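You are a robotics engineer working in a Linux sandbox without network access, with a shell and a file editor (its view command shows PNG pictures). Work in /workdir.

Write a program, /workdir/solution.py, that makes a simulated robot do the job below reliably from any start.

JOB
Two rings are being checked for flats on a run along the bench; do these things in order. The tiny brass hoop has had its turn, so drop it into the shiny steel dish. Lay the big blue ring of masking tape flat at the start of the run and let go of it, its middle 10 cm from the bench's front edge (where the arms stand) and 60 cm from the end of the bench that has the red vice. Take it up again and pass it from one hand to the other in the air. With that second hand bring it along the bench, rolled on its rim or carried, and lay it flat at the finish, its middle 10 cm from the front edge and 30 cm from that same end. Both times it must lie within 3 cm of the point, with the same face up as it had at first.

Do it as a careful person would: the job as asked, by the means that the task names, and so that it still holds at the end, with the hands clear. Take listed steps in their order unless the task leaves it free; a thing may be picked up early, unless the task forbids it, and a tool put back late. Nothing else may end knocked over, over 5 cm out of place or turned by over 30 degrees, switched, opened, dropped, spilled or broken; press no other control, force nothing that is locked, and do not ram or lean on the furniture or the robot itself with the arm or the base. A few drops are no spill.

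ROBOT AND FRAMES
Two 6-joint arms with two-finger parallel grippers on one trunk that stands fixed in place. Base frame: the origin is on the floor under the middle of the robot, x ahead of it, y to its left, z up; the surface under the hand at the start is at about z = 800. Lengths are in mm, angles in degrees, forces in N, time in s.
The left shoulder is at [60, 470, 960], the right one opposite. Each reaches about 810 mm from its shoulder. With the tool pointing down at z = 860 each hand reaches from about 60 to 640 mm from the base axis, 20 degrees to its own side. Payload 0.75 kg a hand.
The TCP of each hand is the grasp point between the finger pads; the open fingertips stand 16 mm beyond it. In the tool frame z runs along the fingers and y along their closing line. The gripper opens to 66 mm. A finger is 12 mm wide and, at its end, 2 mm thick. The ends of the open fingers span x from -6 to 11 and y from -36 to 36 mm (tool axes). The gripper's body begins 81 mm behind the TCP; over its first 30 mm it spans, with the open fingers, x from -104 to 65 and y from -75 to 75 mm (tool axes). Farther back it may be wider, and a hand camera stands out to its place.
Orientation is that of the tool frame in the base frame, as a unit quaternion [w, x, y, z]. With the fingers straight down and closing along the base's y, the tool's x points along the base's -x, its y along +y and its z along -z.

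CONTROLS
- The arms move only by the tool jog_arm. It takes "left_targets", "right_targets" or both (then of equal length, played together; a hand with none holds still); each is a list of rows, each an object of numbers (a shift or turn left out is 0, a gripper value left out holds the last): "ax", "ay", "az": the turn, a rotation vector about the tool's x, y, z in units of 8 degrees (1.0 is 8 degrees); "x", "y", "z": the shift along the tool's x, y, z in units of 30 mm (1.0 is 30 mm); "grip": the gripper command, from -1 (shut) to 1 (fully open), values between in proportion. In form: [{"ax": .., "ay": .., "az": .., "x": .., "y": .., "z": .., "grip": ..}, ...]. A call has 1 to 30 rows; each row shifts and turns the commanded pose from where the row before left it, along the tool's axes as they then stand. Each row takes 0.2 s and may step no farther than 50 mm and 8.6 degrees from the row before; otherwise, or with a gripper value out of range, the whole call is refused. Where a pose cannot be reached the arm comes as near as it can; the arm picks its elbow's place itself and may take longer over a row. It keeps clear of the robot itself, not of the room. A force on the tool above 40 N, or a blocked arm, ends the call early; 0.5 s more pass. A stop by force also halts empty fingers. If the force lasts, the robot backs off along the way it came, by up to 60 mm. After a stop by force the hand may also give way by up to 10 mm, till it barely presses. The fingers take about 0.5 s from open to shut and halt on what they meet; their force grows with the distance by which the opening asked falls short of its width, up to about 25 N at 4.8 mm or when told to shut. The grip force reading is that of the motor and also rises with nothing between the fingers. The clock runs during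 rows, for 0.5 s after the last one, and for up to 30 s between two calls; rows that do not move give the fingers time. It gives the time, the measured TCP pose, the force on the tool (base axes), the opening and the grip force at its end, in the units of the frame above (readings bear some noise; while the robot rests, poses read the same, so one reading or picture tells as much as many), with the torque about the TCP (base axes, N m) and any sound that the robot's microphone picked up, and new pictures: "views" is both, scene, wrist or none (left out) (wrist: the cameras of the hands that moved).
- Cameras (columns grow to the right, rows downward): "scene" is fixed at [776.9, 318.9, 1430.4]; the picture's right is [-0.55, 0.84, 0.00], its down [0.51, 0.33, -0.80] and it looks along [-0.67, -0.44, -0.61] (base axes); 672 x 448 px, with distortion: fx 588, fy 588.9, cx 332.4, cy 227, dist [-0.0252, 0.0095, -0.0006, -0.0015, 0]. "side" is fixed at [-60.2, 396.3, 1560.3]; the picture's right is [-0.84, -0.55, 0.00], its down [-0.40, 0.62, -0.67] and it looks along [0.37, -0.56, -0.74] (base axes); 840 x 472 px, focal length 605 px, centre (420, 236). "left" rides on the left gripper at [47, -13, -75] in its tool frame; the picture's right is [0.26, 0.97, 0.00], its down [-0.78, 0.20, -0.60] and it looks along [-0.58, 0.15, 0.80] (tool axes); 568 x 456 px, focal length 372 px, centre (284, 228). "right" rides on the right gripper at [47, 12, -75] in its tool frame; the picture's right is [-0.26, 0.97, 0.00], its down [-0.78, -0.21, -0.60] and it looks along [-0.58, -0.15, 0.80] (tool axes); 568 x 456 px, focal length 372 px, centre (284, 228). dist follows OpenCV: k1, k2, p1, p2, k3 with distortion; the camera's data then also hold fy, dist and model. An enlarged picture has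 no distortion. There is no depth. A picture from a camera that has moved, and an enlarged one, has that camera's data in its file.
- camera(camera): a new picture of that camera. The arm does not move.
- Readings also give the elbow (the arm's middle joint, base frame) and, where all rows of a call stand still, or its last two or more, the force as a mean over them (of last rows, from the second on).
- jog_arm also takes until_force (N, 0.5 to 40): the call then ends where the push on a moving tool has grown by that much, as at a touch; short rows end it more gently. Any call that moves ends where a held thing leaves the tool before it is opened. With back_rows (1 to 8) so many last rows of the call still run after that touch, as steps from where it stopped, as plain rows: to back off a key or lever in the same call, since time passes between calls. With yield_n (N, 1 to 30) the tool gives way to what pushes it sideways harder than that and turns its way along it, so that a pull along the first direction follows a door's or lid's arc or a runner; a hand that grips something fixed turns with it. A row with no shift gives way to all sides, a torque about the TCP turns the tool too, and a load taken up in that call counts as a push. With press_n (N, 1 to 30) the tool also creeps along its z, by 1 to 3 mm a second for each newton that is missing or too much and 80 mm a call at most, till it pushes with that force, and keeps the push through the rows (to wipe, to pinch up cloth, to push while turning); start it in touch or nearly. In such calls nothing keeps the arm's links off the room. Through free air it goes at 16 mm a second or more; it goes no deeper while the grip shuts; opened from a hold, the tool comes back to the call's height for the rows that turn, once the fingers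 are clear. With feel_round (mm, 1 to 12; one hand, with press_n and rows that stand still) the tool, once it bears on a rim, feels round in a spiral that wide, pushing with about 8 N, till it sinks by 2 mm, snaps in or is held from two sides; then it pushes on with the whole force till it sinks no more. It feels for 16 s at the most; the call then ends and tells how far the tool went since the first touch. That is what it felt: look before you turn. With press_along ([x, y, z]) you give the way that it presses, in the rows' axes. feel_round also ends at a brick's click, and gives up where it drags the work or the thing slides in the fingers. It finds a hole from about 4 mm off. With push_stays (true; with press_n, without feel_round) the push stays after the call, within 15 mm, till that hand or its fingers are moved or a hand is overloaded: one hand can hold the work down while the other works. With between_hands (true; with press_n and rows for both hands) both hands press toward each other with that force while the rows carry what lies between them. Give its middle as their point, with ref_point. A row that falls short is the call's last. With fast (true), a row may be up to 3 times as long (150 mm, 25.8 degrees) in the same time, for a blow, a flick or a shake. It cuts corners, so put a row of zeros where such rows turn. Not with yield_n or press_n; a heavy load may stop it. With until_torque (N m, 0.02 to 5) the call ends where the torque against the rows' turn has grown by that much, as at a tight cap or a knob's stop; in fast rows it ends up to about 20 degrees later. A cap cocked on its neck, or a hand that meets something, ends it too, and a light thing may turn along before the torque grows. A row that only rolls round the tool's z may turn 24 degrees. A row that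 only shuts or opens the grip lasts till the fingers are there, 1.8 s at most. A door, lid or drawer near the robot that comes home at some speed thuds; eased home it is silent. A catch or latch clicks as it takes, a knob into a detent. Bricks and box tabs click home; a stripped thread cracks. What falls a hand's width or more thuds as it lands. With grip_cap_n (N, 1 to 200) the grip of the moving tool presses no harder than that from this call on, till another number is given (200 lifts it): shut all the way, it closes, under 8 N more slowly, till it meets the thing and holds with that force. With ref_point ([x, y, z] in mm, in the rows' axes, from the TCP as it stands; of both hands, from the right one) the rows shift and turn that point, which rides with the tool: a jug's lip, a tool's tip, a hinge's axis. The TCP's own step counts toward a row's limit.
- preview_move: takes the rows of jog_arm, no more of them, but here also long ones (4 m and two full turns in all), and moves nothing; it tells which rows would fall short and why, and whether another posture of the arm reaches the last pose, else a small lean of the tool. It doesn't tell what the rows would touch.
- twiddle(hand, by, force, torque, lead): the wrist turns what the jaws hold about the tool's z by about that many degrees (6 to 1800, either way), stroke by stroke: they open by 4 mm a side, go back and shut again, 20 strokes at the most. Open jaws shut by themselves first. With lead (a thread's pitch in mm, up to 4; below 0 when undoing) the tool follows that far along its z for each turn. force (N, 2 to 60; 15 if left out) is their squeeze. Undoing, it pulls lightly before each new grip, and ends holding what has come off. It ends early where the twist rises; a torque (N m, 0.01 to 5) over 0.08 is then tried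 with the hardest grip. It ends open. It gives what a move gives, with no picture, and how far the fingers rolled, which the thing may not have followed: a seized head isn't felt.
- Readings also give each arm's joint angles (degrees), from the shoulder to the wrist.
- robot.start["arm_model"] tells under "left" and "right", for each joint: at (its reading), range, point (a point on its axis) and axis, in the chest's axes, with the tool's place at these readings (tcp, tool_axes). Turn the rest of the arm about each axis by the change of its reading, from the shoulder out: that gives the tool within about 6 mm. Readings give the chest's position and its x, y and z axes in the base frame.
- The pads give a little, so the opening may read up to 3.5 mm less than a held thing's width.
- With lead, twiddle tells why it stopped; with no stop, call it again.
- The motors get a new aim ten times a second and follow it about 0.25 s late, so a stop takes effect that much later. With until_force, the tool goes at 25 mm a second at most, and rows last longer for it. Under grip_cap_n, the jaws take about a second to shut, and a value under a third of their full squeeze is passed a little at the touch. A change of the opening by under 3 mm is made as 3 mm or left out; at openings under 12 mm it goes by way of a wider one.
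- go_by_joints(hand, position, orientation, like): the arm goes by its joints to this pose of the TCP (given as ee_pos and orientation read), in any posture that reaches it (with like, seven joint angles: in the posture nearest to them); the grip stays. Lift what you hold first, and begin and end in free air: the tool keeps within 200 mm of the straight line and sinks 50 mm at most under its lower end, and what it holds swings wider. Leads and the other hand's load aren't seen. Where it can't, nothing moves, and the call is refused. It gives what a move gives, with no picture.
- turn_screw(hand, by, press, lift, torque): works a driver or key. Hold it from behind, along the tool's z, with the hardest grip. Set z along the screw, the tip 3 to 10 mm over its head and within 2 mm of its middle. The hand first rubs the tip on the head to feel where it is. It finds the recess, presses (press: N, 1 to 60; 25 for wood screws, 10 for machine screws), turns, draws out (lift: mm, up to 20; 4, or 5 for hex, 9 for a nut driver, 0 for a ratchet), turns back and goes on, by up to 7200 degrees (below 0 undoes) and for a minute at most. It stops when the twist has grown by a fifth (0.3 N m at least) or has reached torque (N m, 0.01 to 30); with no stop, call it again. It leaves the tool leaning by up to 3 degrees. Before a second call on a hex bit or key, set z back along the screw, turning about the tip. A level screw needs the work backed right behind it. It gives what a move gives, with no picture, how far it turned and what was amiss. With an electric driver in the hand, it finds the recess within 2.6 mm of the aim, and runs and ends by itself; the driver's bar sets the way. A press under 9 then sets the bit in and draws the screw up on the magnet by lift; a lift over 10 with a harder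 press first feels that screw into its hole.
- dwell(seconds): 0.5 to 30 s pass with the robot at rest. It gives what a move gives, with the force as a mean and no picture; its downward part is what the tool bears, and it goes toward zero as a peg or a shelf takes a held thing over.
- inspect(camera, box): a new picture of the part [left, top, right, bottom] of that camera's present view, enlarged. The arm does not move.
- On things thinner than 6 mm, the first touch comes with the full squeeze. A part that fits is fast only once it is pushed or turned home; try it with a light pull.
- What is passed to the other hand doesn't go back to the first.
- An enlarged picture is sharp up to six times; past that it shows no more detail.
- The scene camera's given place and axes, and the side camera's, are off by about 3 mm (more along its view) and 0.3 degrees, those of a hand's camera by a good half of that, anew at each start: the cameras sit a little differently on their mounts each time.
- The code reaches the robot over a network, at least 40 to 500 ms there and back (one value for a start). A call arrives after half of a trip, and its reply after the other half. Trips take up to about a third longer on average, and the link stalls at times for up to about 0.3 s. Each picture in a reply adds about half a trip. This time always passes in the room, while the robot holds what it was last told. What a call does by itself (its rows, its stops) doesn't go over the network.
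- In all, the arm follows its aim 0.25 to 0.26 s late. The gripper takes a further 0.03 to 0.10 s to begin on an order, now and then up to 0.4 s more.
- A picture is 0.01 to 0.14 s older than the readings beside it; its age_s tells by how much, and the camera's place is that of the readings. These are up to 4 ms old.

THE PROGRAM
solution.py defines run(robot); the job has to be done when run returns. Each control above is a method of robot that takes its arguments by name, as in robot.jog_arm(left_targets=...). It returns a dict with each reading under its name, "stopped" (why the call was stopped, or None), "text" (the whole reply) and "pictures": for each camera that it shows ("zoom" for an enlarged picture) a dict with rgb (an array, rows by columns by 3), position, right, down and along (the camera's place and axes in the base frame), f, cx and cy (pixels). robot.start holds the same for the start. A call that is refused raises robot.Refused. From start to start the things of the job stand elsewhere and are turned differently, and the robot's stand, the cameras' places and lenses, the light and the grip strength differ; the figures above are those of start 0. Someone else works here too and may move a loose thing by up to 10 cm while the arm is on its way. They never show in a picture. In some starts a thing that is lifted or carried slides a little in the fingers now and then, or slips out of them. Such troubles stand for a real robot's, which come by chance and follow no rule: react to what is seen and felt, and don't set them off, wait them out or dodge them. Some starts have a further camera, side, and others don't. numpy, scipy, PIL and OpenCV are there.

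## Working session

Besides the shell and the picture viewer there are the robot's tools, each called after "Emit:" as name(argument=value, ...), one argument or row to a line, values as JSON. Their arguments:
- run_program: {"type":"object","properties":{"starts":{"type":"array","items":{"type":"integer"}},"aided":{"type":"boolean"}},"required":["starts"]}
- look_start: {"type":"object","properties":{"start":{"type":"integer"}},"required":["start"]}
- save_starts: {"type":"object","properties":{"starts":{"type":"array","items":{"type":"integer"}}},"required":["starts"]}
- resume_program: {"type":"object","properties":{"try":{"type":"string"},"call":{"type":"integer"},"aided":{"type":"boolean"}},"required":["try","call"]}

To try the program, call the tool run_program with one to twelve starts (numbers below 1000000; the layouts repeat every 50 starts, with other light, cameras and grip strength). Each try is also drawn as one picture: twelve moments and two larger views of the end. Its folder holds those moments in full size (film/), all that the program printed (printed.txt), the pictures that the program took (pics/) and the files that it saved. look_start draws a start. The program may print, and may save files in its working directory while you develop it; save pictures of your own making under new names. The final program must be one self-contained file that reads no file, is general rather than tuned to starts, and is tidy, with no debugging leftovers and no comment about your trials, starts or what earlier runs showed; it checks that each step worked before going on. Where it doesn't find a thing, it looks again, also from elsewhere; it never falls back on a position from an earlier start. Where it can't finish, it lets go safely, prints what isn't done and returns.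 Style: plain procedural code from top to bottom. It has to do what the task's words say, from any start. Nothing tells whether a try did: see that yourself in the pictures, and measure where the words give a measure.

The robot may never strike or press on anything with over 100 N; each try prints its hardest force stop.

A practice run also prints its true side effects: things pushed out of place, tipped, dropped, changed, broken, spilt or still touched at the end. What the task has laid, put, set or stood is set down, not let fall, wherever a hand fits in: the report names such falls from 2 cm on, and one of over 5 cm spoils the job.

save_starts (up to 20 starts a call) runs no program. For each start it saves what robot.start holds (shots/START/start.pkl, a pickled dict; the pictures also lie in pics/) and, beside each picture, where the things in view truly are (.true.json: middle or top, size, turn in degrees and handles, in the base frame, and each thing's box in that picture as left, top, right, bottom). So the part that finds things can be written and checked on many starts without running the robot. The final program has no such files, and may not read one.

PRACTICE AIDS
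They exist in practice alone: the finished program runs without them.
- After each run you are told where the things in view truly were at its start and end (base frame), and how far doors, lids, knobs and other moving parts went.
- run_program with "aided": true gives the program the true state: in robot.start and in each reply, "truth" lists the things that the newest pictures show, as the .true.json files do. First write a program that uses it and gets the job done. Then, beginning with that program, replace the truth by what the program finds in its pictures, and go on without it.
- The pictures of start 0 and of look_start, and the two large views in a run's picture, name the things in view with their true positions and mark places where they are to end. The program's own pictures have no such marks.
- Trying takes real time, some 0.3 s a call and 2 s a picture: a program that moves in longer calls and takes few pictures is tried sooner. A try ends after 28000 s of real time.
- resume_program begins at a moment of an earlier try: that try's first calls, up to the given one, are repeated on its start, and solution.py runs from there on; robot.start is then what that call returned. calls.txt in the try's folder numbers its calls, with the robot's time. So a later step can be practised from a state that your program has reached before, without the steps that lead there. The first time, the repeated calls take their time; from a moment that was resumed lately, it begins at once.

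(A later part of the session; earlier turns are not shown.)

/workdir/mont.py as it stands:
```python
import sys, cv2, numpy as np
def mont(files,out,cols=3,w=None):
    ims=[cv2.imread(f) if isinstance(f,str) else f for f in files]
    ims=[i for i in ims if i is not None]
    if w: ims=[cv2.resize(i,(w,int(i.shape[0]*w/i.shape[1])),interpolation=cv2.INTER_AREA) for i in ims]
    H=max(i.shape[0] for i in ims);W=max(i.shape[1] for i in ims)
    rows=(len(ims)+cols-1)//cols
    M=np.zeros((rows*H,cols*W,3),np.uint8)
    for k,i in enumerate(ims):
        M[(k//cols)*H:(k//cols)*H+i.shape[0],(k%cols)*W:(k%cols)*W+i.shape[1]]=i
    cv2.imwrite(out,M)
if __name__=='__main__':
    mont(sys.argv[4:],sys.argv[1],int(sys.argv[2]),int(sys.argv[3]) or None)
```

View /workdir/v/a.png

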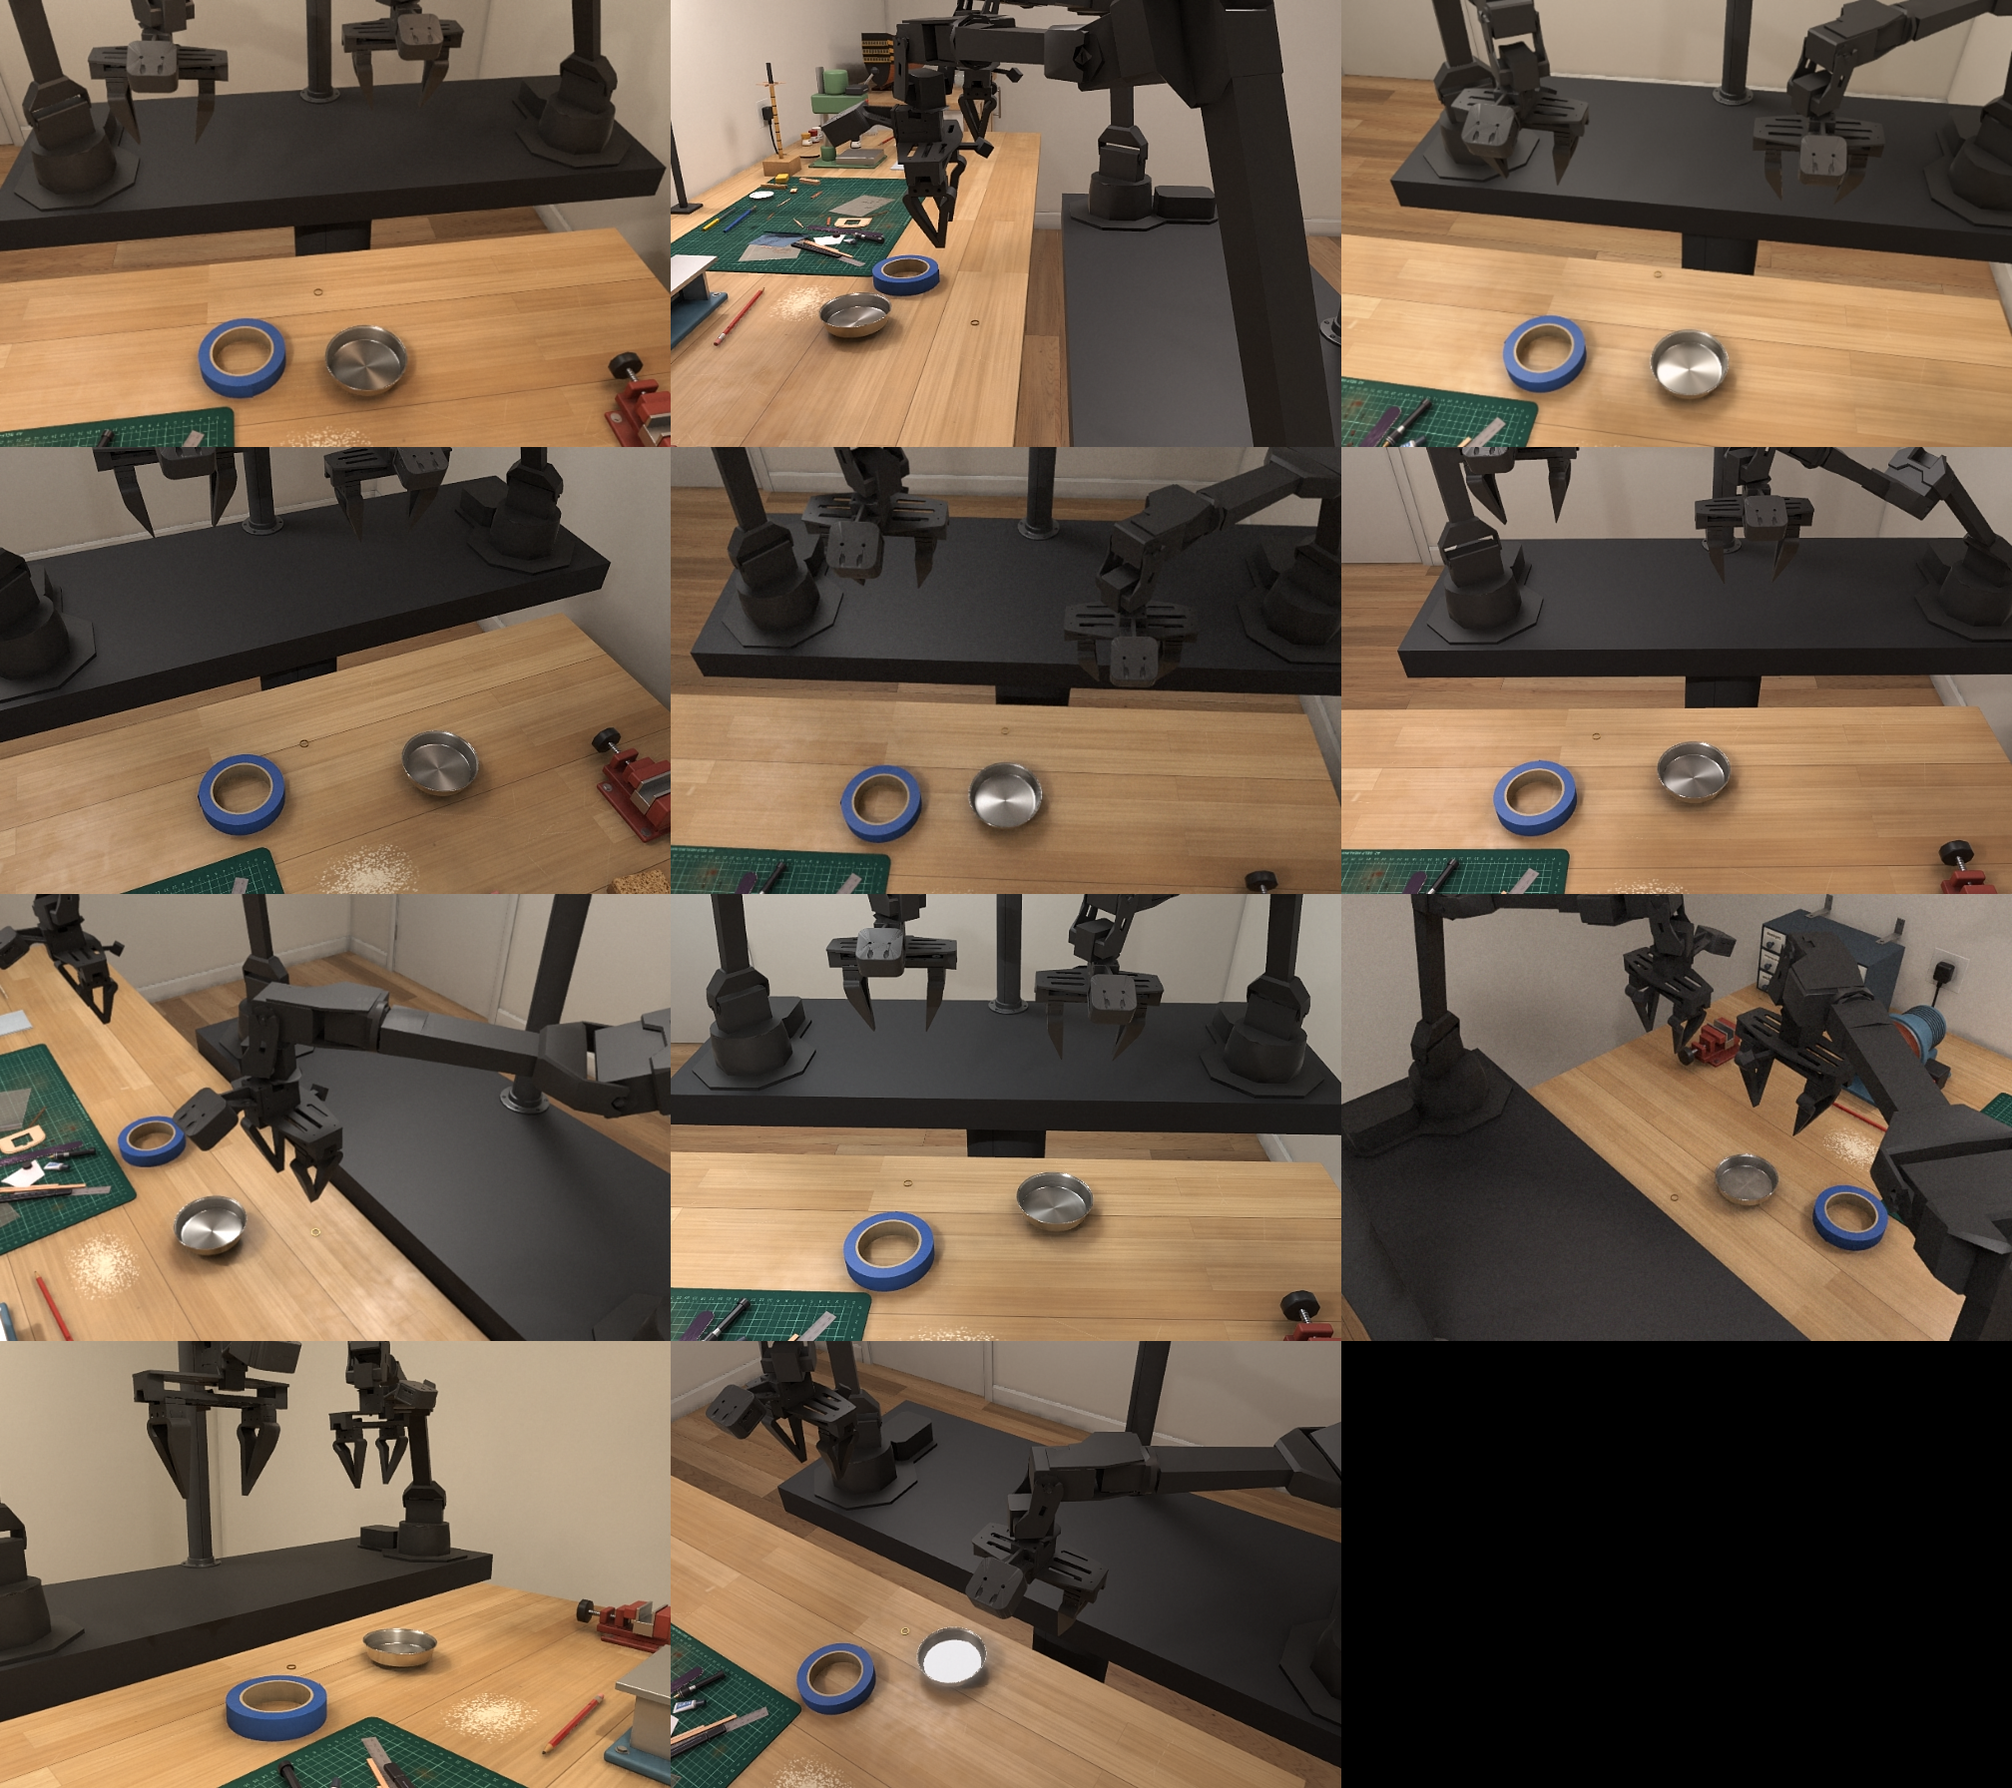

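View /workdir/v/b.png

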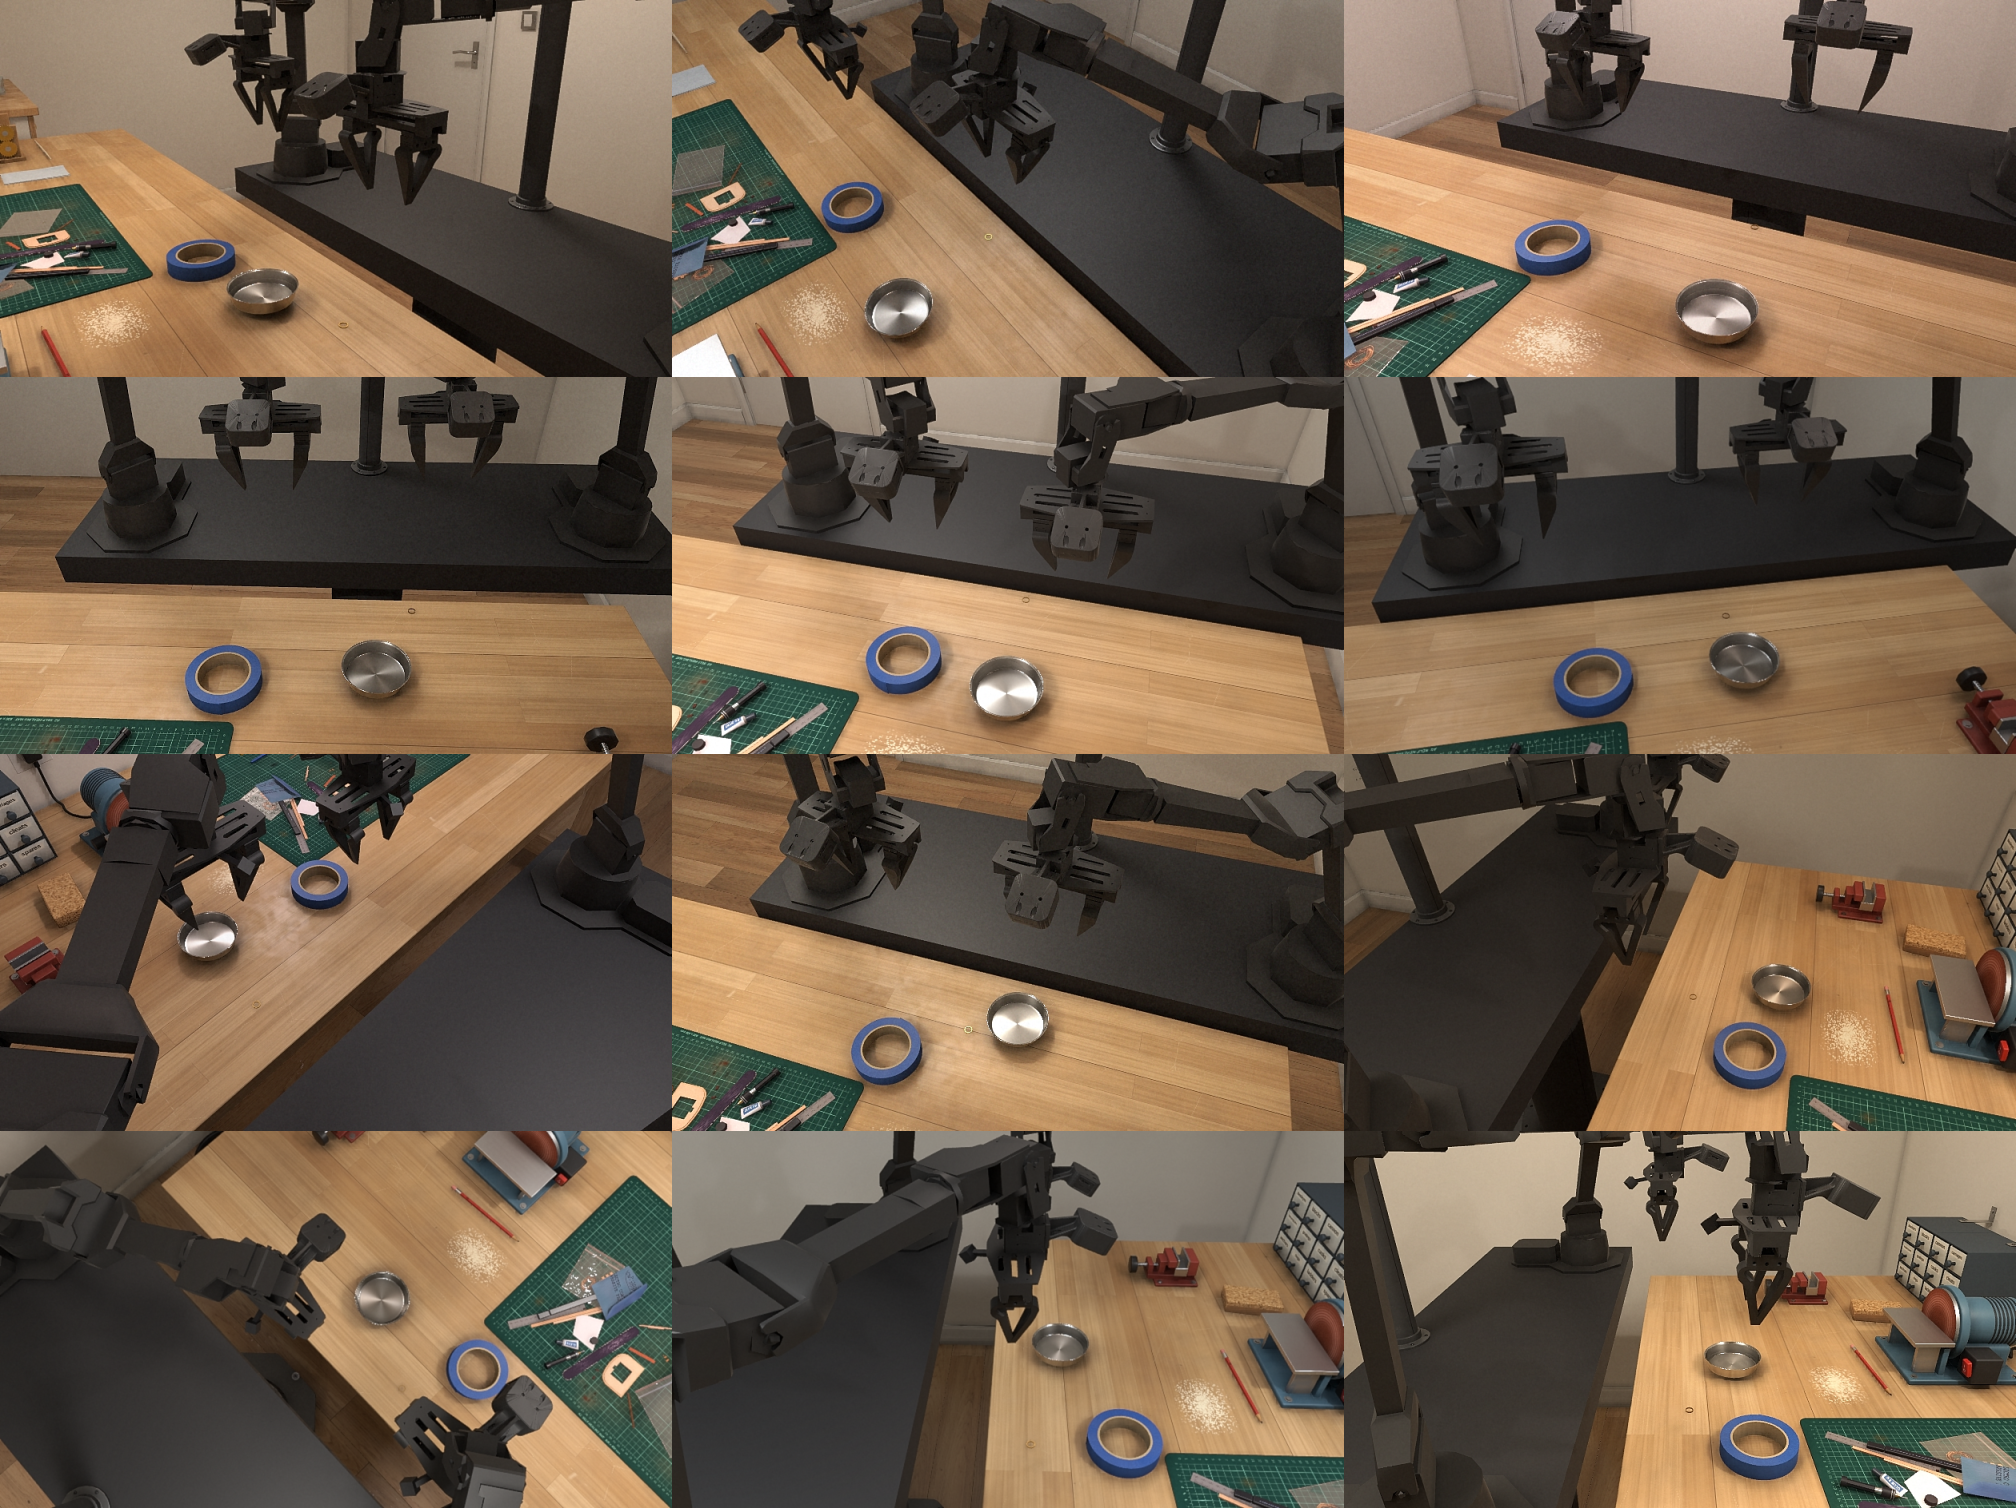

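```bash
cd /workdir && cat > solution.py <<'E'
import pickle, os, sys
import numpy as np
from scipy.spatial.transform import Rotation as Rot

def pose(r, h):
    q = r[h + '_orientation']
    return np.array(r[h + '_ee_pos'], float), Rot.from_quat([q[1], q[2], q[3], q[0]]).as_matrix()

def show(tag, r):
    out = [tag, 't=%.2f' % r['clock'], str(r['stopped'])]
    for h in ('left', 'right'):
        p, R = pose(r, h)
        out.append(str(p) + str(np.round(Rot.from_matrix(R @ np.diag([-1, 1, -1.])).as_rotvec(degrees=True), 2)) + str(r[h + '_wrist_force']) + ' o%.1f g%.1f' % (r[h + '_opening'], r[h + '_grasp_force']))
    print(' '.join(out))

def run(robot):
    print(os.getcwd(), os.listdir('.'), [a for a in dir(robot) if not a.startswith('_')])
    r = robot.start
    show('start', r)
    for i in range(3):
        r = robot.jog_arm(left_targets=[{}] * 2, right_targets=[{}] * 2); show('zero', r)
    print(r['text']); print(list(r.keys()))
    for d in ({'z': 1}, {'z': 1}, {'z': 1}, {}, {'z': -1}, {}, {'z': -0.1}, {'z': -0.1}, {'z': -0.1}, {'x': 1}, {'x': -0.1}, {'x': -0.1}, {'x': -0.1}, {'x': -0.1}, {'y': 0.1}, {'y': 0.1}, {'y': 0.1}, {'y': -0.1}, {'y': -0.1}, {'ax': 1}, {'ax': -1}, {'ay': 1}, {'ay': -1}, {'az': 1}, {'az': -1}, {'grip': 0}, {'grip': -0.5}, {'grip': -1}, {'grip': 1}):
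        r = robot.jog_arm(left_targets=[d], right_targets=[d]); show(str(d), r)
    r = robot.dwell(seconds=2); show('dwell', r)
    r = robot.preview_move(left_targets=[{'z': 2}, {'x': -20}]); print(r)
    r = robot.inspect(camera='scene', box=[320, 60, 520, 280]); print(r['text'], {k: v for k, v in r['pictures']['zoom'].items() if k != 'rgb'}, r['pictures']['zoom']['rgb'].shape)
    r = robot.inspect(camera='scene', box=[340, 320, 420, 380]); print(r['text'], {k: v for k, v in r['pictures']['zoom'].items() if k != 'rgb'}, r['pictures']['zoom']['rgb'].shape)
    r = robot.inspect(camera='right', box=[200, 0, 450, 200]); print(r['text'], {k: v for k, v in r['pictures']['zoom'].items() if k != 'rgb'}, r['pictures']['zoom']['rgb'].shape)
    r = robot.camera(camera='left'); print(r['text'], list(r.keys()))
    print(r.get('truth'))
E
```

```text
(no output)
```

Emit:
run_program(
  starts=[0],
  aided=true,
)

```text
start 0: the program ran to its end; ended at 35 s after 38 calls; force stops 0; side effects: none; picture: runs/002_start0/film.png
truly, at the start (base frame, mm): mast hoop middle [294.0, 81.0, 801.0], turned -140.0 degrees; parts dish top [388.0, -31.0, 810.0], turned 2.0 degrees; masking tape middle [380.0, -211.0, 812.0], turned 95.0 degrees; bench front strip top [320.0, -500.0, 800.0], turned -90.0 degrees; steel parts dish middle [388.0, -31.0, 815.0], turned 2.0 degrees; marker cap middle [555.0, -274.0, 807.0], turned 156.0 degrees; pin vice middle [521.0, -359.0, 810.0], turned -22.0 degrees; glue tube cap middle [536.0, -329.0, 810.0], turned -141.0 degrees; steel rule middle [561.0, -280.0, 803.0], turned 151.0 degrees; glue tube middle [548.0, -344.0, 807.0], turned -141.0 degrees; vice knob middle [496.0, 290.0, 830.0], turned to 0.0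 degrees (shut 0.0, open 2160.0); flat marker middle [607.0, -297.0, 807.0], turned 156.0 degrees; lime strip middle [606.0, -318.0, 804.0], turned 151.0 degrees; vice jaw middle [563.0, 290.0, 844.0], slid to 0.0 (shut 0.0, open 18.0); paper scrap middle [595.0, -352.0, 804.0], its own corners [[570.0, -340.0, 803.0], [574.0, -387.0, 803.0], [634.0, -362.0, 804.0], [614.0, -331.0, 806.0]], 100% lying open; black bottle cap middle [589.0, -375.0, 807.0], turned -90.0 degrees
truly, at the end (base frame, mm): mast hoop middle [294.0, 81.0, 801.0], turned -140.0 degrees; parts dish top [388.0, -31.0, 810.0], turned 2.0 degrees; masking tape middle [380.0, -211.0, 812.0], turned 95.0 degrees; bench front strip top [320.0, -500.0, 800.0], turned -90.0 degrees; steel parts dish middle [388.0, -31.0, 815.0], turned 2.0 degrees; marker cap middle [555.0, -274.0, 807.0], turned 156.0 degrees; pin vice middle [521.0, -359.0, 810.0], turned -22.0 degrees; glue tube cap middle [536.0, -329.0, 810.0], turned -141.0 degrees; steel rule middle [561.0, -280.0, 803.0], turned 151.0 degrees; vice knob middle [496.0, 290.0, 830.0], turned to 0.0 degrees (shut 0.0, open 2160.0); glue tube middle [548.0, -344.0, 807.0], turned -141.0 degrees; flat marker middle [607.0, -297.0, 807.0], turned 156.0 degrees; vice jaw middle [563.0, 290.0, 844.0], slid to 0.0 (shut 0.0, open 18.0); lime strip middle [606.0, -318.0, 804.0], turned 151.0 degrees; paper scrap middle [595.0, -352.0, 804.0], its own corners [[570.0, -340.0, 803.0], [574.0, -387.0, 803.0], [634.0, -362.0, 804.0], [614.0, -331.0, 806.0]], 100% lying open; black bottle cap middle [589.0, -375.0, 807.0], turned -90.0 degrees
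truly, parts that move: vice knob turns from 0 (shut) to 2160 (open) degrees: 0 at the start, 0 to 0 on the way, 0 at the end; vice jaw slides from 0 (shut) to 18 (open) mm: 0 at the start, 0 to 0 on the way, 0 at the end
 'f': 846.3, 'cx': 190.8, 'cy': 518.0, 'age_s': 0.029} (456, 568, 3)
taken ['stopped', 'text', 'taken', 'truth', 'pictures']
[{'name': 'mast hoop', 'centre': [294.0, 81.0, 801.0], 'size': [13.0, 13.0, 2.0], 'yaw': -140.0, 'tilt': 0, 'foot_top_z': [800.0, 802.0]}, {'name': 'parts dish', 'top': [388.0, -31.0, 810.0], 'size': [66.0, 66.0], 'yaw': 2.0}, {'name': 'masking tape', 'centre': [380.0, -211.0, 812.0], 'size': [112.0, 112.0, 25.0], 'yaw': 95.0, 'tilt': 0, 'foot_top_z': [800.0, 825.0]}, {'name': 'bench front strip', 'top': [320.0, -500.0, 800.0], 'size': [1720.0, 230.0], 'yaw': -90.0}, {'name': 'steel parts dish', 'centre': [388.0, -31.0, 815.0], 'size': [105.0, 102.0, 29.0], 'yaw': 2.0, 'tilt': 0, 'foot_top_z': [800.0, 829.0]}, {'name': 'marker cap', 'centre': [555.0, -274.0, 807.0], 'size': [24.0, 13.0, 7.0], 'yaw': 156.0, 'tilt': 0, 'foot_top_z': [804.0, 810.0]}, {'name': 'pin vice', 'centre': [521.0, -359.0, 810.0], 'size': [81.0, 14.0, 14.0], 'yaw': -22.0, 'tilt': 9, 'foot_top_z': [802.0, 817.0]}, {'name': 'glue tube cap', 'centre': [536.0, -329.0, 810.0], 'size': [9.0, 9.0, 12.0], 'yaw': -141.0, 'tilt': 81, 'foot_top_z': [805.0, 816.0]}, {'name': 'steel rule', 'centre': [561.0, -280.0, 803.0], 'size': [156.0, 16.0, 1.0], 'yaw': 151.0, 'tilt': 0, 'foot_top_z': [803.0, 804.0]}, {'name': 'vice knob', 'centre': [496.0, 290.0, 830.0], 'moves': 'turns', 'axis': [1.0, 0.0, 0.0], 'pivot': [490.0, 290.0, 830.0], 'now': 0.0, 'shut_open': [0.0, 2160.0]}, {'name': 'glue tube', 'centre': [548.0, -344.0, 807.0], 'size': [18.0, 12.0, 43.0], 'yaw': -141.0, 'tilt':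 81, 'foot_top_z': [798.0, 816.0]}, {'name': 'flat marker', 'centre': [607.0, -297.0, 807.0], 'size': [112.0, 12.0, 6.0], 'yaw': 156.0, 'tilt': 0, 'foot_top_z': [804.0, 810.0]}, {'name': 'vice jaw', 'centre': [563.0, 290.0, 844.0], 'moves': 'slides', 'axis': [1.0, 0.0, 0.0], 'now': 0.0, 'shut_open': [0.0, 18.0]}, {'name': 'lime strip', 'centre': [606.0, -318.0, 804.0], 'size': [190.0, 6.0, 3.0], 'yaw': 151.0, 'tilt': 0, 'foot_top_z': [803.0, 806.0]}, {'name': 'paper scrap', 'centre': [595.0, -352.0, 804.0], 'corners': [[634.0, -362.0, 804.0], [600.0, -320.0, 806.0], [570.0, -340.0, 803.0], [574.0, -387.0, 803.0]], 'top_z': 806.0, 'own_corners': [[570.0, -340.0, 803.0], [574.0, -387.0, 803.0], [634.0, -362.0, 804.0], [614.0, -331.0, 806.0]], 'lies_open': 1.0}, {'name': 'black bottle cap', 'centre': [589.0, -375.0, 807.0], 'size': [15.0, 15.0, 7.0], 'yaw': -90.0, 'tilt': 0, 'foot_top_z': [803.0, 810.0]}]
```

```bash
cd /workdir && ls runs/002_start0 runs/002_start0/pics; cut -c1-420 runs/002_start0/printed.txt | head -100; head -5 runs/002_start0/calls.txt
```

```text
runs/002_start0:
calls.txt
film
film.png
pics
printed.txt
solution.py

runs/002_start0/pics:
000_left.json
000_left.png
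000_right.json
000_right.png
000_scene.json
000_scene.png
000_side.json
000_side.png
041_zoom.json
041_zoom.png
042_zoom.json
042_zoom.png
043_zoom.json
043_zoom.png
044_left.json
044_left.png
/workdir/runs/002_start0 ['.link', 'solution.py', 'printed.txt', 'pics'] ['Refused', 'start']
start t=0.00 None [ 330.4  127.5 1046.4][0.57 0.46 0.  ][1.6, -0.5, 1.2] o66.0 g0.1 [ 352.6 -224.9 1016.1][-0.46  0.34  0.11][0.5, 0.7, 0.2] o66.0 g0.0
zero t=1.10 None [ 330.   127.9 1046.3][0.8  0.57 0.  ][-7.1, 7.9, -6.9] o66.0 g0.1 [ 352.7 -224.8 1016.1][-0.46  0.34  0.11][-2.6, -3.4, -2.3] o66.0 g0.0
zero t=2.20 None [ 330.   127.9 1046.3][0.8  0.57 0.  ][-6.8, 9.4, -6.7] o66.0 g0.0 [ 352.7 -224.8 1016.1][-0.46  0.34  0.11][-2.6, -3.9, -2.2] o66.0 g0.0
zero t=3.30 None [ 330.   127.9 1046.3][0.8  0.57 0.  ][-8.4, 9.0, -6.8] o66.0 g0.0 [ 352.7 -224.8 1016.1][-0.46  0.34  0.11][-3.2, -3.2, -2.7] o66.0 g0.0
clock: 3.3
left_ee_pos: [330.0, 127.9, 1046.3]
left_orientation: [-0.005, 0.0, 1.0, 0.007]
left_wrist_force: [-8.4, 9.0, -6.8]
left_mean force: [-7.71, 9.0, -7.16]
left_torque: [-0.22, -0.25, 0.02]
left_opening: 66.0
left_grasp_force: 0.0
left_joint angles: [51.7, 15.9, 0.0, 71.5, 0.0, 93.7, 51.6]
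left_elbow: [145.9, 361.1, 1232.1]
right_ee_pos: [352.7, -224.8, 1016.1]
right_orientation: [-0.003, -0.001, 1.0, -0.004]
right_wrist_force: [-3.2, -3.2, -2.7]
right_mean force: [-3.31, -2.96, -2.69]
right_torque: [0.2, -0.16, 0.0]
right_opening: 66.0
right_grasp_force: 0.0
right_joint angles: [40.0, 5.1, 0.0, 92.1, 0.0, 83.4, 39.8]
right_elbow: [126.2, -414.8, 1253.0]
left joints allow a turn about the tool's z of: [220.0, -120.0]
right joints allow a turn about the tool's z of: [130.0, -210.0]
chest position: [0.0, 0.1, 960.0]
chest axes: [[1.0, 0.0, 0.0], [0.0, 1.0, 0.0], [0.0, 0.0, 1.0]]
['stopped', 'text', 'clock', 'left_ee_pos', 'left_orientation', 'left_wrist_force', 'left_mean force', 'left_torque', 'left_opening', 'left_grasp_force', 'left_joint angles', 'left_elbow', 'right_ee_pos', 'right_orientation', 'right_wrist_force', 'right_mean force', 'right_torque', 'right_opening', 'right_grasp_force', 'right_joint angles', 'right_elbow', "left joints allow a turn about the tool's z of", "right joint
{'z': 1} t=4.20 None [ 330.7  127.1 1021.4][ 0.57  0.34 -0.11][5.1, -7.1, 5.9] o66.0 g0.1 [ 352.3 -223.6  994.8][ 0.   -0.11  0.11][0.9, 0.5, 6.2] o66.0 g0.1
{'z': 1} t=5.00 None [330.9 127.  997.6][ 0.23  0.11 -0.11][2.9, -3.9, 6.1] o66.0 g0.0 [ 352.2 -223.1  964.4][ 0.   -0.11  0.11][0.6, 0.1, 6.4] o66.0 g0.2
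{'z': 1} t=6.00 None [331.  126.8 968.3][-0.11 -0.11 -0.11][1.7, -2.5, 7.1] o66.0 g0.1 [ 352.6 -223.1  935.4][ 0.   -0.11  0.11][0.0, 0.2, 6.1] o66.0 g0.0
{} t=6.80 None [330.5 127.3 965.9][ 0.    0.   -0.11][2.7, -2.3, 6.3] o66.0 g0.1 [ 352.5 -223.1  934.7][ 0.   -0.11  0.11][0.7, 1.1, 6.6] o66.0 g0.1
{'z': -1} t=7.70 None [329.3 129.  982.9][ 1.15  0.8  -0.11][-5.0, 8.0, -5.7] o66.0 g0.1 [ 348.  -226.6  944.4][-1.37  1.6   0.11][2.8, 0.4, -9.5] o66.0 g0.1
{} t=8.60 None [329.5 128.9 983.7][ 1.15  0.8  -0.11][-5.6, 8.2, -6.9] o66.0 g0.0 [ 348.2 -226.6  945.2][-1.37  1.6   0.11][2.0, 0.5, -8.6] o66.0 g0.1
{'z': -0.1} t=9.50 None [329.6 128.6 986.6][ 1.15  0.8  -0.11][-6.3, 7.6, -6.4] o66.0 g0.1 [ 348.8 -225.9  948. ][-1.37  1.6   0.11][3.2, 0.1, -9.5] o66.0 g0.1
{'z': -0.1} t=10.40 None [329.7 128.7 987.9][ 1.15  0.92 -0.11][-6.1, 6.8, -7.0] o66.0 g0.1 [ 350.3 -225.   952.2][-1.37  1.49  0.11][0.5, 0.4, -8.8] o66.0 g0.1
{'z': -0.1} t=11.30 None [329.6 128.5 990.6][ 1.15  0.92 -0.11][-4.5, 6.5, -8.0] o66.0 g0.1 [ 350.3 -225.1  954.4][-1.37  1.6   0.11][0.9, 1.8, -9.1] o66.0 g0.1
{'x': 1} t=12.20 None [303.1 126.8 986.7][ 1.6   1.15 -0.11][11.8, -14.8, 3.2] o66.0 g0.0 [ 324.7 -225.1  960.9][-1.26  1.26  0.  ][12.5, 11.3, 0.9] o66.0 g0.1
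{'x': -0.1} t=13.10 None [302.  127.2 986.5][ 1.6   1.15 -0.11][3.1, -6.3, -3.0] o66.0 g0.1 [ 323.9 -225.5  960.5][-1.26  1.26  0.11][3.8, 4.6, -2.9] o66.0 g0.0
{'x': -0.1} t=14.00 None [304.1 128.5 986.4][1.6  1.15 0.  ][-0.9, 0.0, -6.3] o66.0 g0.0 [ 325.2 -226.3  960.9][-1.26  1.26  0.  ][-3.1, -1.2, -5.7] o66.0 g0.1
{'x': -0.1} t=14.90 None [307.3 128.5 989.5][1.26 0.92 0.  ][-4.6, 6.0, -7.6] o66.0 g0.1 [ 328.1 -226.   963.2][-0.92  0.92  0.  ][-4.6, -3.7, -4.9] o66.0 g0.1
{'x': -0.1} t=15.80 None [310.6 128.4 993.3][ 0.92  0.57 -0.11][-7.5, 8.1, -6.2] o66.0 g0.0 [ 330.5 -226.1  965.2][-0.69  0.57  0.  ][-7.3, -4.0, -3.9] o66.0 g0.0
{'y': 0.1} t=16.70 None [312.9 129.6 993.3][ 0.92  0.57 -0.11][7.8, -10.9, 4.1] o66.0 g0.0 [ 332.5 -224.6  967.5][-0.34  0.34  0.  ][-8.1, -7.9, -4.2] o66.0 g0.0
{'y': 0.1} t=17.60 None [311.7 132.1 989.6][ 1.26  0.92 -0.11][10.3, -14.2, 4.5] o66.0 g0.0 [ 332.9 -221.8  967.7][-0.23  0.11  0.11][-10.0, -8.2, -2.6] o66.0 g0.0
{'y': 0.1} t=18.50 None [312.5 135.5 986.4][ 1.6   1.15 -0.11][10.8, -17.3, 3.1] o66.0 g0.0 [ 333.4 -218.4  968.1][-0.11  0.    0.11][-10.1, -10.0, -4.3] o66.0 g0.1
{'y': -0.1} t=19.40 None [312.5 135.7 986.3][1.6  1.15 0.  ][0.9, -0.3, -4.8] o66.0 g0.2 [ 333.5 -218.   968.2][-0.11  0.    0.11][-2.4, -2.2, 0.0] o66.0 g0.1
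{'y': -0.1} t=20.30 None [313.  133.2 990.3][ 1.26  0.92 -0.11][-4.2, 6.3, -7.9] o66.0 g0.1 [ 334.6 -220.5  967.1][-0.23  0.23  0.  ][3.5, 3.4, 3.9] o66.0 g0.0
{'ax': 1} t=21.20 None [312.7 129.4 988.8][-5.96  0.8   0.11][11.4, -14.2, 2.2] o66.0 g0.0 [ 334.4 -223.   967.9][-7.34 -0.11  0.  ][-8.7, -9.9, -4.0] o66.0 g0.1
{'ax': -1} t=22.10 None [311.2 133.1 999.9][-0.11  0.34  0.23][-9.8, 13.3, -6.0] o66.0 g0.0 [ 334.6 -221.5  958.6][-1.83  1.03  0.11][10.6, 12.1, 0.5] o66.0 g0.1
{'ay': 1} t=23.00 None [310.8 132.5 999.7][0.23 7.57 0.11][-11.4, 13.4, -6.5] o66.0 g0.1 [ 333.4 -222.2  968.2][0.   7.57 0.23][-11.3, -8.7, -3.4] o66.0 g0.1
{'ay': -1} t=24.00 None [313.8 129.7 988.2][ 1.49  1.49 -0.23][12.9, -16.3, 3.3] o66.0 g0.1 [ 335.3 -221.9  958.3][-1.15  1.6   0.11][12.8, 10.3, 0.4] o66.0 g0.0
{'az': 1} t=24.90 None [313.6 129.6 988.3][ 1.49  1.26 -7.8 ][11.0, -14.2, 1.9] o66.0 g0.1 [ 335.2 -222.4  957.3][-1.26  1.15 -7.57][14.0, 11.0, 1.0] o66.0 g0.0
{'az': -1} t=25.80 None [312.6 129.3 987.5][ 1.49  1.15 -0.34][12.9, -16.3, 3.0] o66.0 g0.1 [ 335.1 -222.4  957.3][-1.15  1.15 -0.34][6.7, 5.9, -4.4] o66.0 g0.0
{'grip': 0} t=27.20 None [312.5 129.1 987.5][ 1.49  1.15 -0.23][9.8, -13.4, 3.0] o33.0 g0.1 [ 335.  -222.2  957.3][-1.15  1.26  0.11][7.2, 5.5, -4.0] o33.0 g0.1
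{'grip': -0.5} t=28.40 None [312.9 129.1 987.5][ 1.49  1.03 -0.23][12.0, -13.6, 2.0] o16.0 g0.0 [ 334.4 -221.4  958.1][-1.15  1.15  0.  ][8.1, 7.5, -1.1] o17.0 g0.0
{'grip': -1} t=29.40 None [312.6 129.4 987.5][ 1.49  1.03 -0.23][11.9, -16.7, 3.4] o0.0 g19.6 [ 334.3 -221.2  958.1][-1.15  1.26  0.  ][3.9, 4.8, -3.1] o0.0 g20.0
{'grip': 1} t=30.70 None [312.2 129.6 987.5][ 1.49  1.03 -0.23][10.6, -15.2, 2.1] o66.0 g0.0 [ 334.3 -221.3  958.1][-1.15  1.26  0.  ][4.9, 4.9, -3.7] o66.0 g0.0
dwell t=33.40 None [312.2 129.6 987.5][ 1.49  1.03 -0.23][10.7, -13.9, 1.6] o66.0 g0.1 [ 334.3 -221.3  958.1][-1.15  1.26  0.  ][3.8, 5.7, -3.5] o66.0 g0.0
{'stopped': None, 'text': 'left hand would fall short: row 2 (row 2: the arm is stretched; short by 382.0 mm and 0.0 degrees; no clear posture reaches the last pose from here)', 'left hand would fall short': 'row 2 (row 2: the arm is stretched; short by 382.0 mm and 0.0 degrees; no clear posture reaches the last pose from here)', 'truth': [{'name': 'mast hoop', 'centre': [294.0, 81.0, 801.0], 'size': [13.0, 13.0, 2.0
2.03 times; it has an f, cx and cy of its own {'position': array([ 776.9,  318.9, 1430.4]), 'right': array([-0.5471,  0.837 ,  0.    ]), 'down': array([ 0.5071,  0.3314, -0.7956]), 'along': array([-0.666 , -0.4353, -0.6058]), 'f': 1193.8, 'cx': 156.9, 'cy': 340.0, 'age_s': 0.052} (448, 672, 3)
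7.43 times; it has an f, cx and cy of its own {'position': array([ 776.9,  318.9, 1430.4]), 'right': array([-0.5471,  0.837 ,  0.    ]), 'down': array([ 0.5071,  0.3314, -0.7956]), 'along': array([-0.666 , -0.4353, -0.6058]), 'f': 4371.4, 'cx': -19.1, 'cy': -691.1, 'age_s': 0.065} (448, 672, 3)
2.27 times; it has an f, cx and cy of its own {'position': array([ 289. , -207. , 1034.9]), 'right': array([ 0.2558,  0.9665, -0.0235]), 'down': array([ 0.788 , -0.1944,  0.5841]), 'along': array([ 0.56  , -0.1679, -0.8113]), 'f': 846.3, 'cx': 190.8, 'cy': 518.0, 'age_s': 0.029} (456, 568, 3)
taken ['stopped', 'text', 'taken', 'truth', 'pictures']
[{'name': 'mast hoop', 'centre': [294.0, 81.0, 801.0], 'size': [13.0, 13.0, 2.0], 'yaw': -140.0, 'tilt': 0, 'foot_top_z': [800.0, 802.0]}, {'name': 'parts dish', 'top': [388.0, -31.0, 810.0], 'size': [66.0, 66.0], 'yaw': 2.0}, {'name': 'masking tape', 'centre': [380.0, -211.0, 812.0], 'size': [112.0, 112.0, 25.0], 'yaw': 95.0, 'tilt': 0, 'foot_top_z': [800.0, 825.0]}, {'name': 'bench front strip', 'top': [320.0, -500
1 1.1 s jog_arm
2 2.2 s jog_arm
3 3.3 s jog_arm
4 4.2 s jog_arm
5 5.0 s jog_arm
```

```bash
cd /workdir && python3 mont.py v/a.png 2 0 runs/002_start0/pics/04[1-4]*.png
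```

```text
(no output)
```

View /workdir/v/a.png

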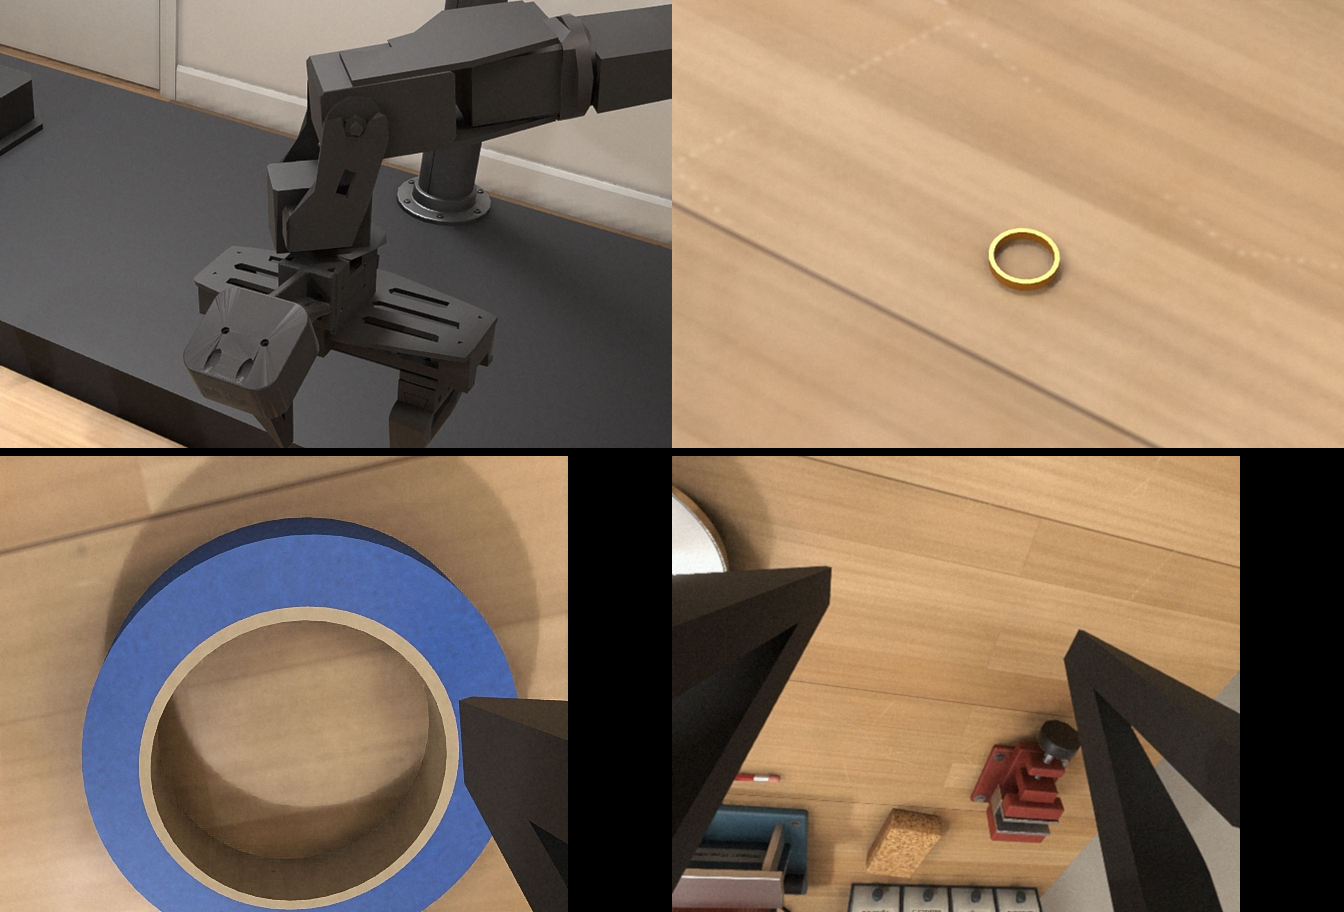

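```bash
cd /workdir && mkdir -p dev && cat > dev/base.py <<'E'
import pickle, os, sys
import numpy as np
from scipy.spatial.transform import Rotation as Rot
np.set_printoptions(precision=1, suppress=True, linewidth=200)
DOWN = np.diag([-1., 1., -1.])
LOG = []

def pose(r, h):
    q = r[h + '_orientation']
    return np.array(r[h + '_ee_pos'], float), Rot.from_quat([q[1], q[2], q[3], q[0]]).as_matrix()

def rz(a): return Rot.from_euler('z', a, degrees=True).as_matrix()
def ry(a): return Rot.from_euler('y', a, degrees=True).as_matrix()
def rx(a): return Rot.from_euler('x', a, degrees=True).as_matrix()

class Bot:
    def __init__(s, robot):
        s.robot = robot
        s.last = robot.start
        s.cmd = {h: pose(robot.start, h) for h in ('left', 'right')}
        LOG.append(('start', robot.start, dict(s.cmd)))
    def rows(s, h, p, R, n):
        p0, R0 = s.cmd[h]
        w = Rot.from_matrix(R0.T @ R).as_rotvec()
        out = []
        for i in range(n):
            Ri = R0 @ Rot.from_rotvec(w * i / n).as_matrix()
            d = Ri.T @ (p - p0) / n / 30
            a = np.degrees(w) / n / 8
            out.append(dict(x=d[0], y=d[1], z=d[2], ax=a[0], ay=a[1], az=a[2]))
        return out
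    def move(s, step=30, hold=2, tag='', grip=None, views=None, **goals):
        n = 1
        for h, (p, R) in goals.items():
            p0, R0 = s.cmd[h]
            n = max(n, int(np.ceil(np.linalg.norm(np.array(p) - p0) / step)), int(np.ceil(np.degrees(Rot.from_matrix(R0.T @ R).magnitude()) / 8)))
        rows = {h: s.rows(h, np.array(p, float), R, n) + [{} for _ in range(hold)] for h, (p, R) in goals.items()}
        if grip is not None:
            for h in rows: rows[h][0]['grip'] = grip
        for k in range(0, n + hold, 30):
            kw = {h + '_targets': rows[h][k:k + 30] for h in rows}
            if views and k + 30 >= n + hold: kw['views'] = views
            r = s.robot.jog_arm(**kw)
        for h, (p, R) in goals.items(): s.cmd[h] = (np.array(p, float), R)
        s.last = r
        LOG.append((tag, r, dict(s.cmd)))
        for h in goals:
            p, R = pose(r, h)
            print(tag, h, r['stopped'], 'cmd', s.cmd[h][0], 'err', p - s.cmd[h][0], Rot.from_matrix(R @ s.cmd[h][1].T).as_rotvec(degrees=True), 'F', r[h + '_wrist_force'], 'q', r[h + '_joint angles'], 'o', r[h + '_opening'], r[h + '_grasp_force'])
        extra = [l for l in r['text'].split('\n') if not l.startswith(('left_', 'right_', 'chest', 'clock', 'left joints', 'right joints'))]
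        if extra: print('   ', extra)
        return r
    def pic(s, cam, box=None, tag='pic'):
        r = s.robot.camera(camera=cam) if box is None else s.robot.inspect(camera=cam, box=[int(b) for b in box])
        LOG.append((tag + ':' + cam, r, dict(s.cmd)))
        return r['pictures'][cam if box is None else 'zoom']
def save():
    pickle.dump(LOG, open('log.pkl', 'wb'))
E
cat > dev/e2.py <<'E'
def run(robot):
    b = Bot(robot)
    try:
        b.move(left=([330, 330, 1080], DOWN), right=([330, -400, 1080], DOWN), tag='park')
        for cam in ('scene', 'side'):
            p = b.pic(cam)
            H, W = p['rgb'].shape[:2]
            for i in range(2):
                for j in range(2):
                    b.pic(cam, [i * W / 2, j * H / 2, (i + 1) * W / 2, (j + 1) * H / 2], 'tile')
        for h, s in (('right', -1), ('left', 1)):
            for (x, y, z, yaw, lean) in [(330, 250, 1000, 0, 0), (330, 150, 900, 0, 0), (330, 0, 900, 0, 0), (330, -100, 900, 0, 0), (260, 0, 1000, 0, 0), (260, 100, 900, -50 * s, 0), (450, 100, 900, -50 * s, 0),
                                         (400, 100, 900, -90 * s, 0), (400, 100, 900, -90 * s, -30), (400, 50, 900, -90 * s, 30), (400, 50, 950, 0, 0), (400, 150, 950, 90 * s, 0), (400, 150, 950, 90 * s, 30), (400, 50, 920, 90 * s, 30), (330, 250, 1000, 0, 0)]:
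                b.move(**{h: ([x, y * s, z], rz(yaw) @ DOWN @ ry(lean))}, tag='look', views='wrist')
            b.move(**{h: ([330, 380 * s, 1080], DOWN)}, tag='park')
    finally:
        save()
E
cat dev/base.py dev/e2.py > solution.py
```

```text
(no output)
```

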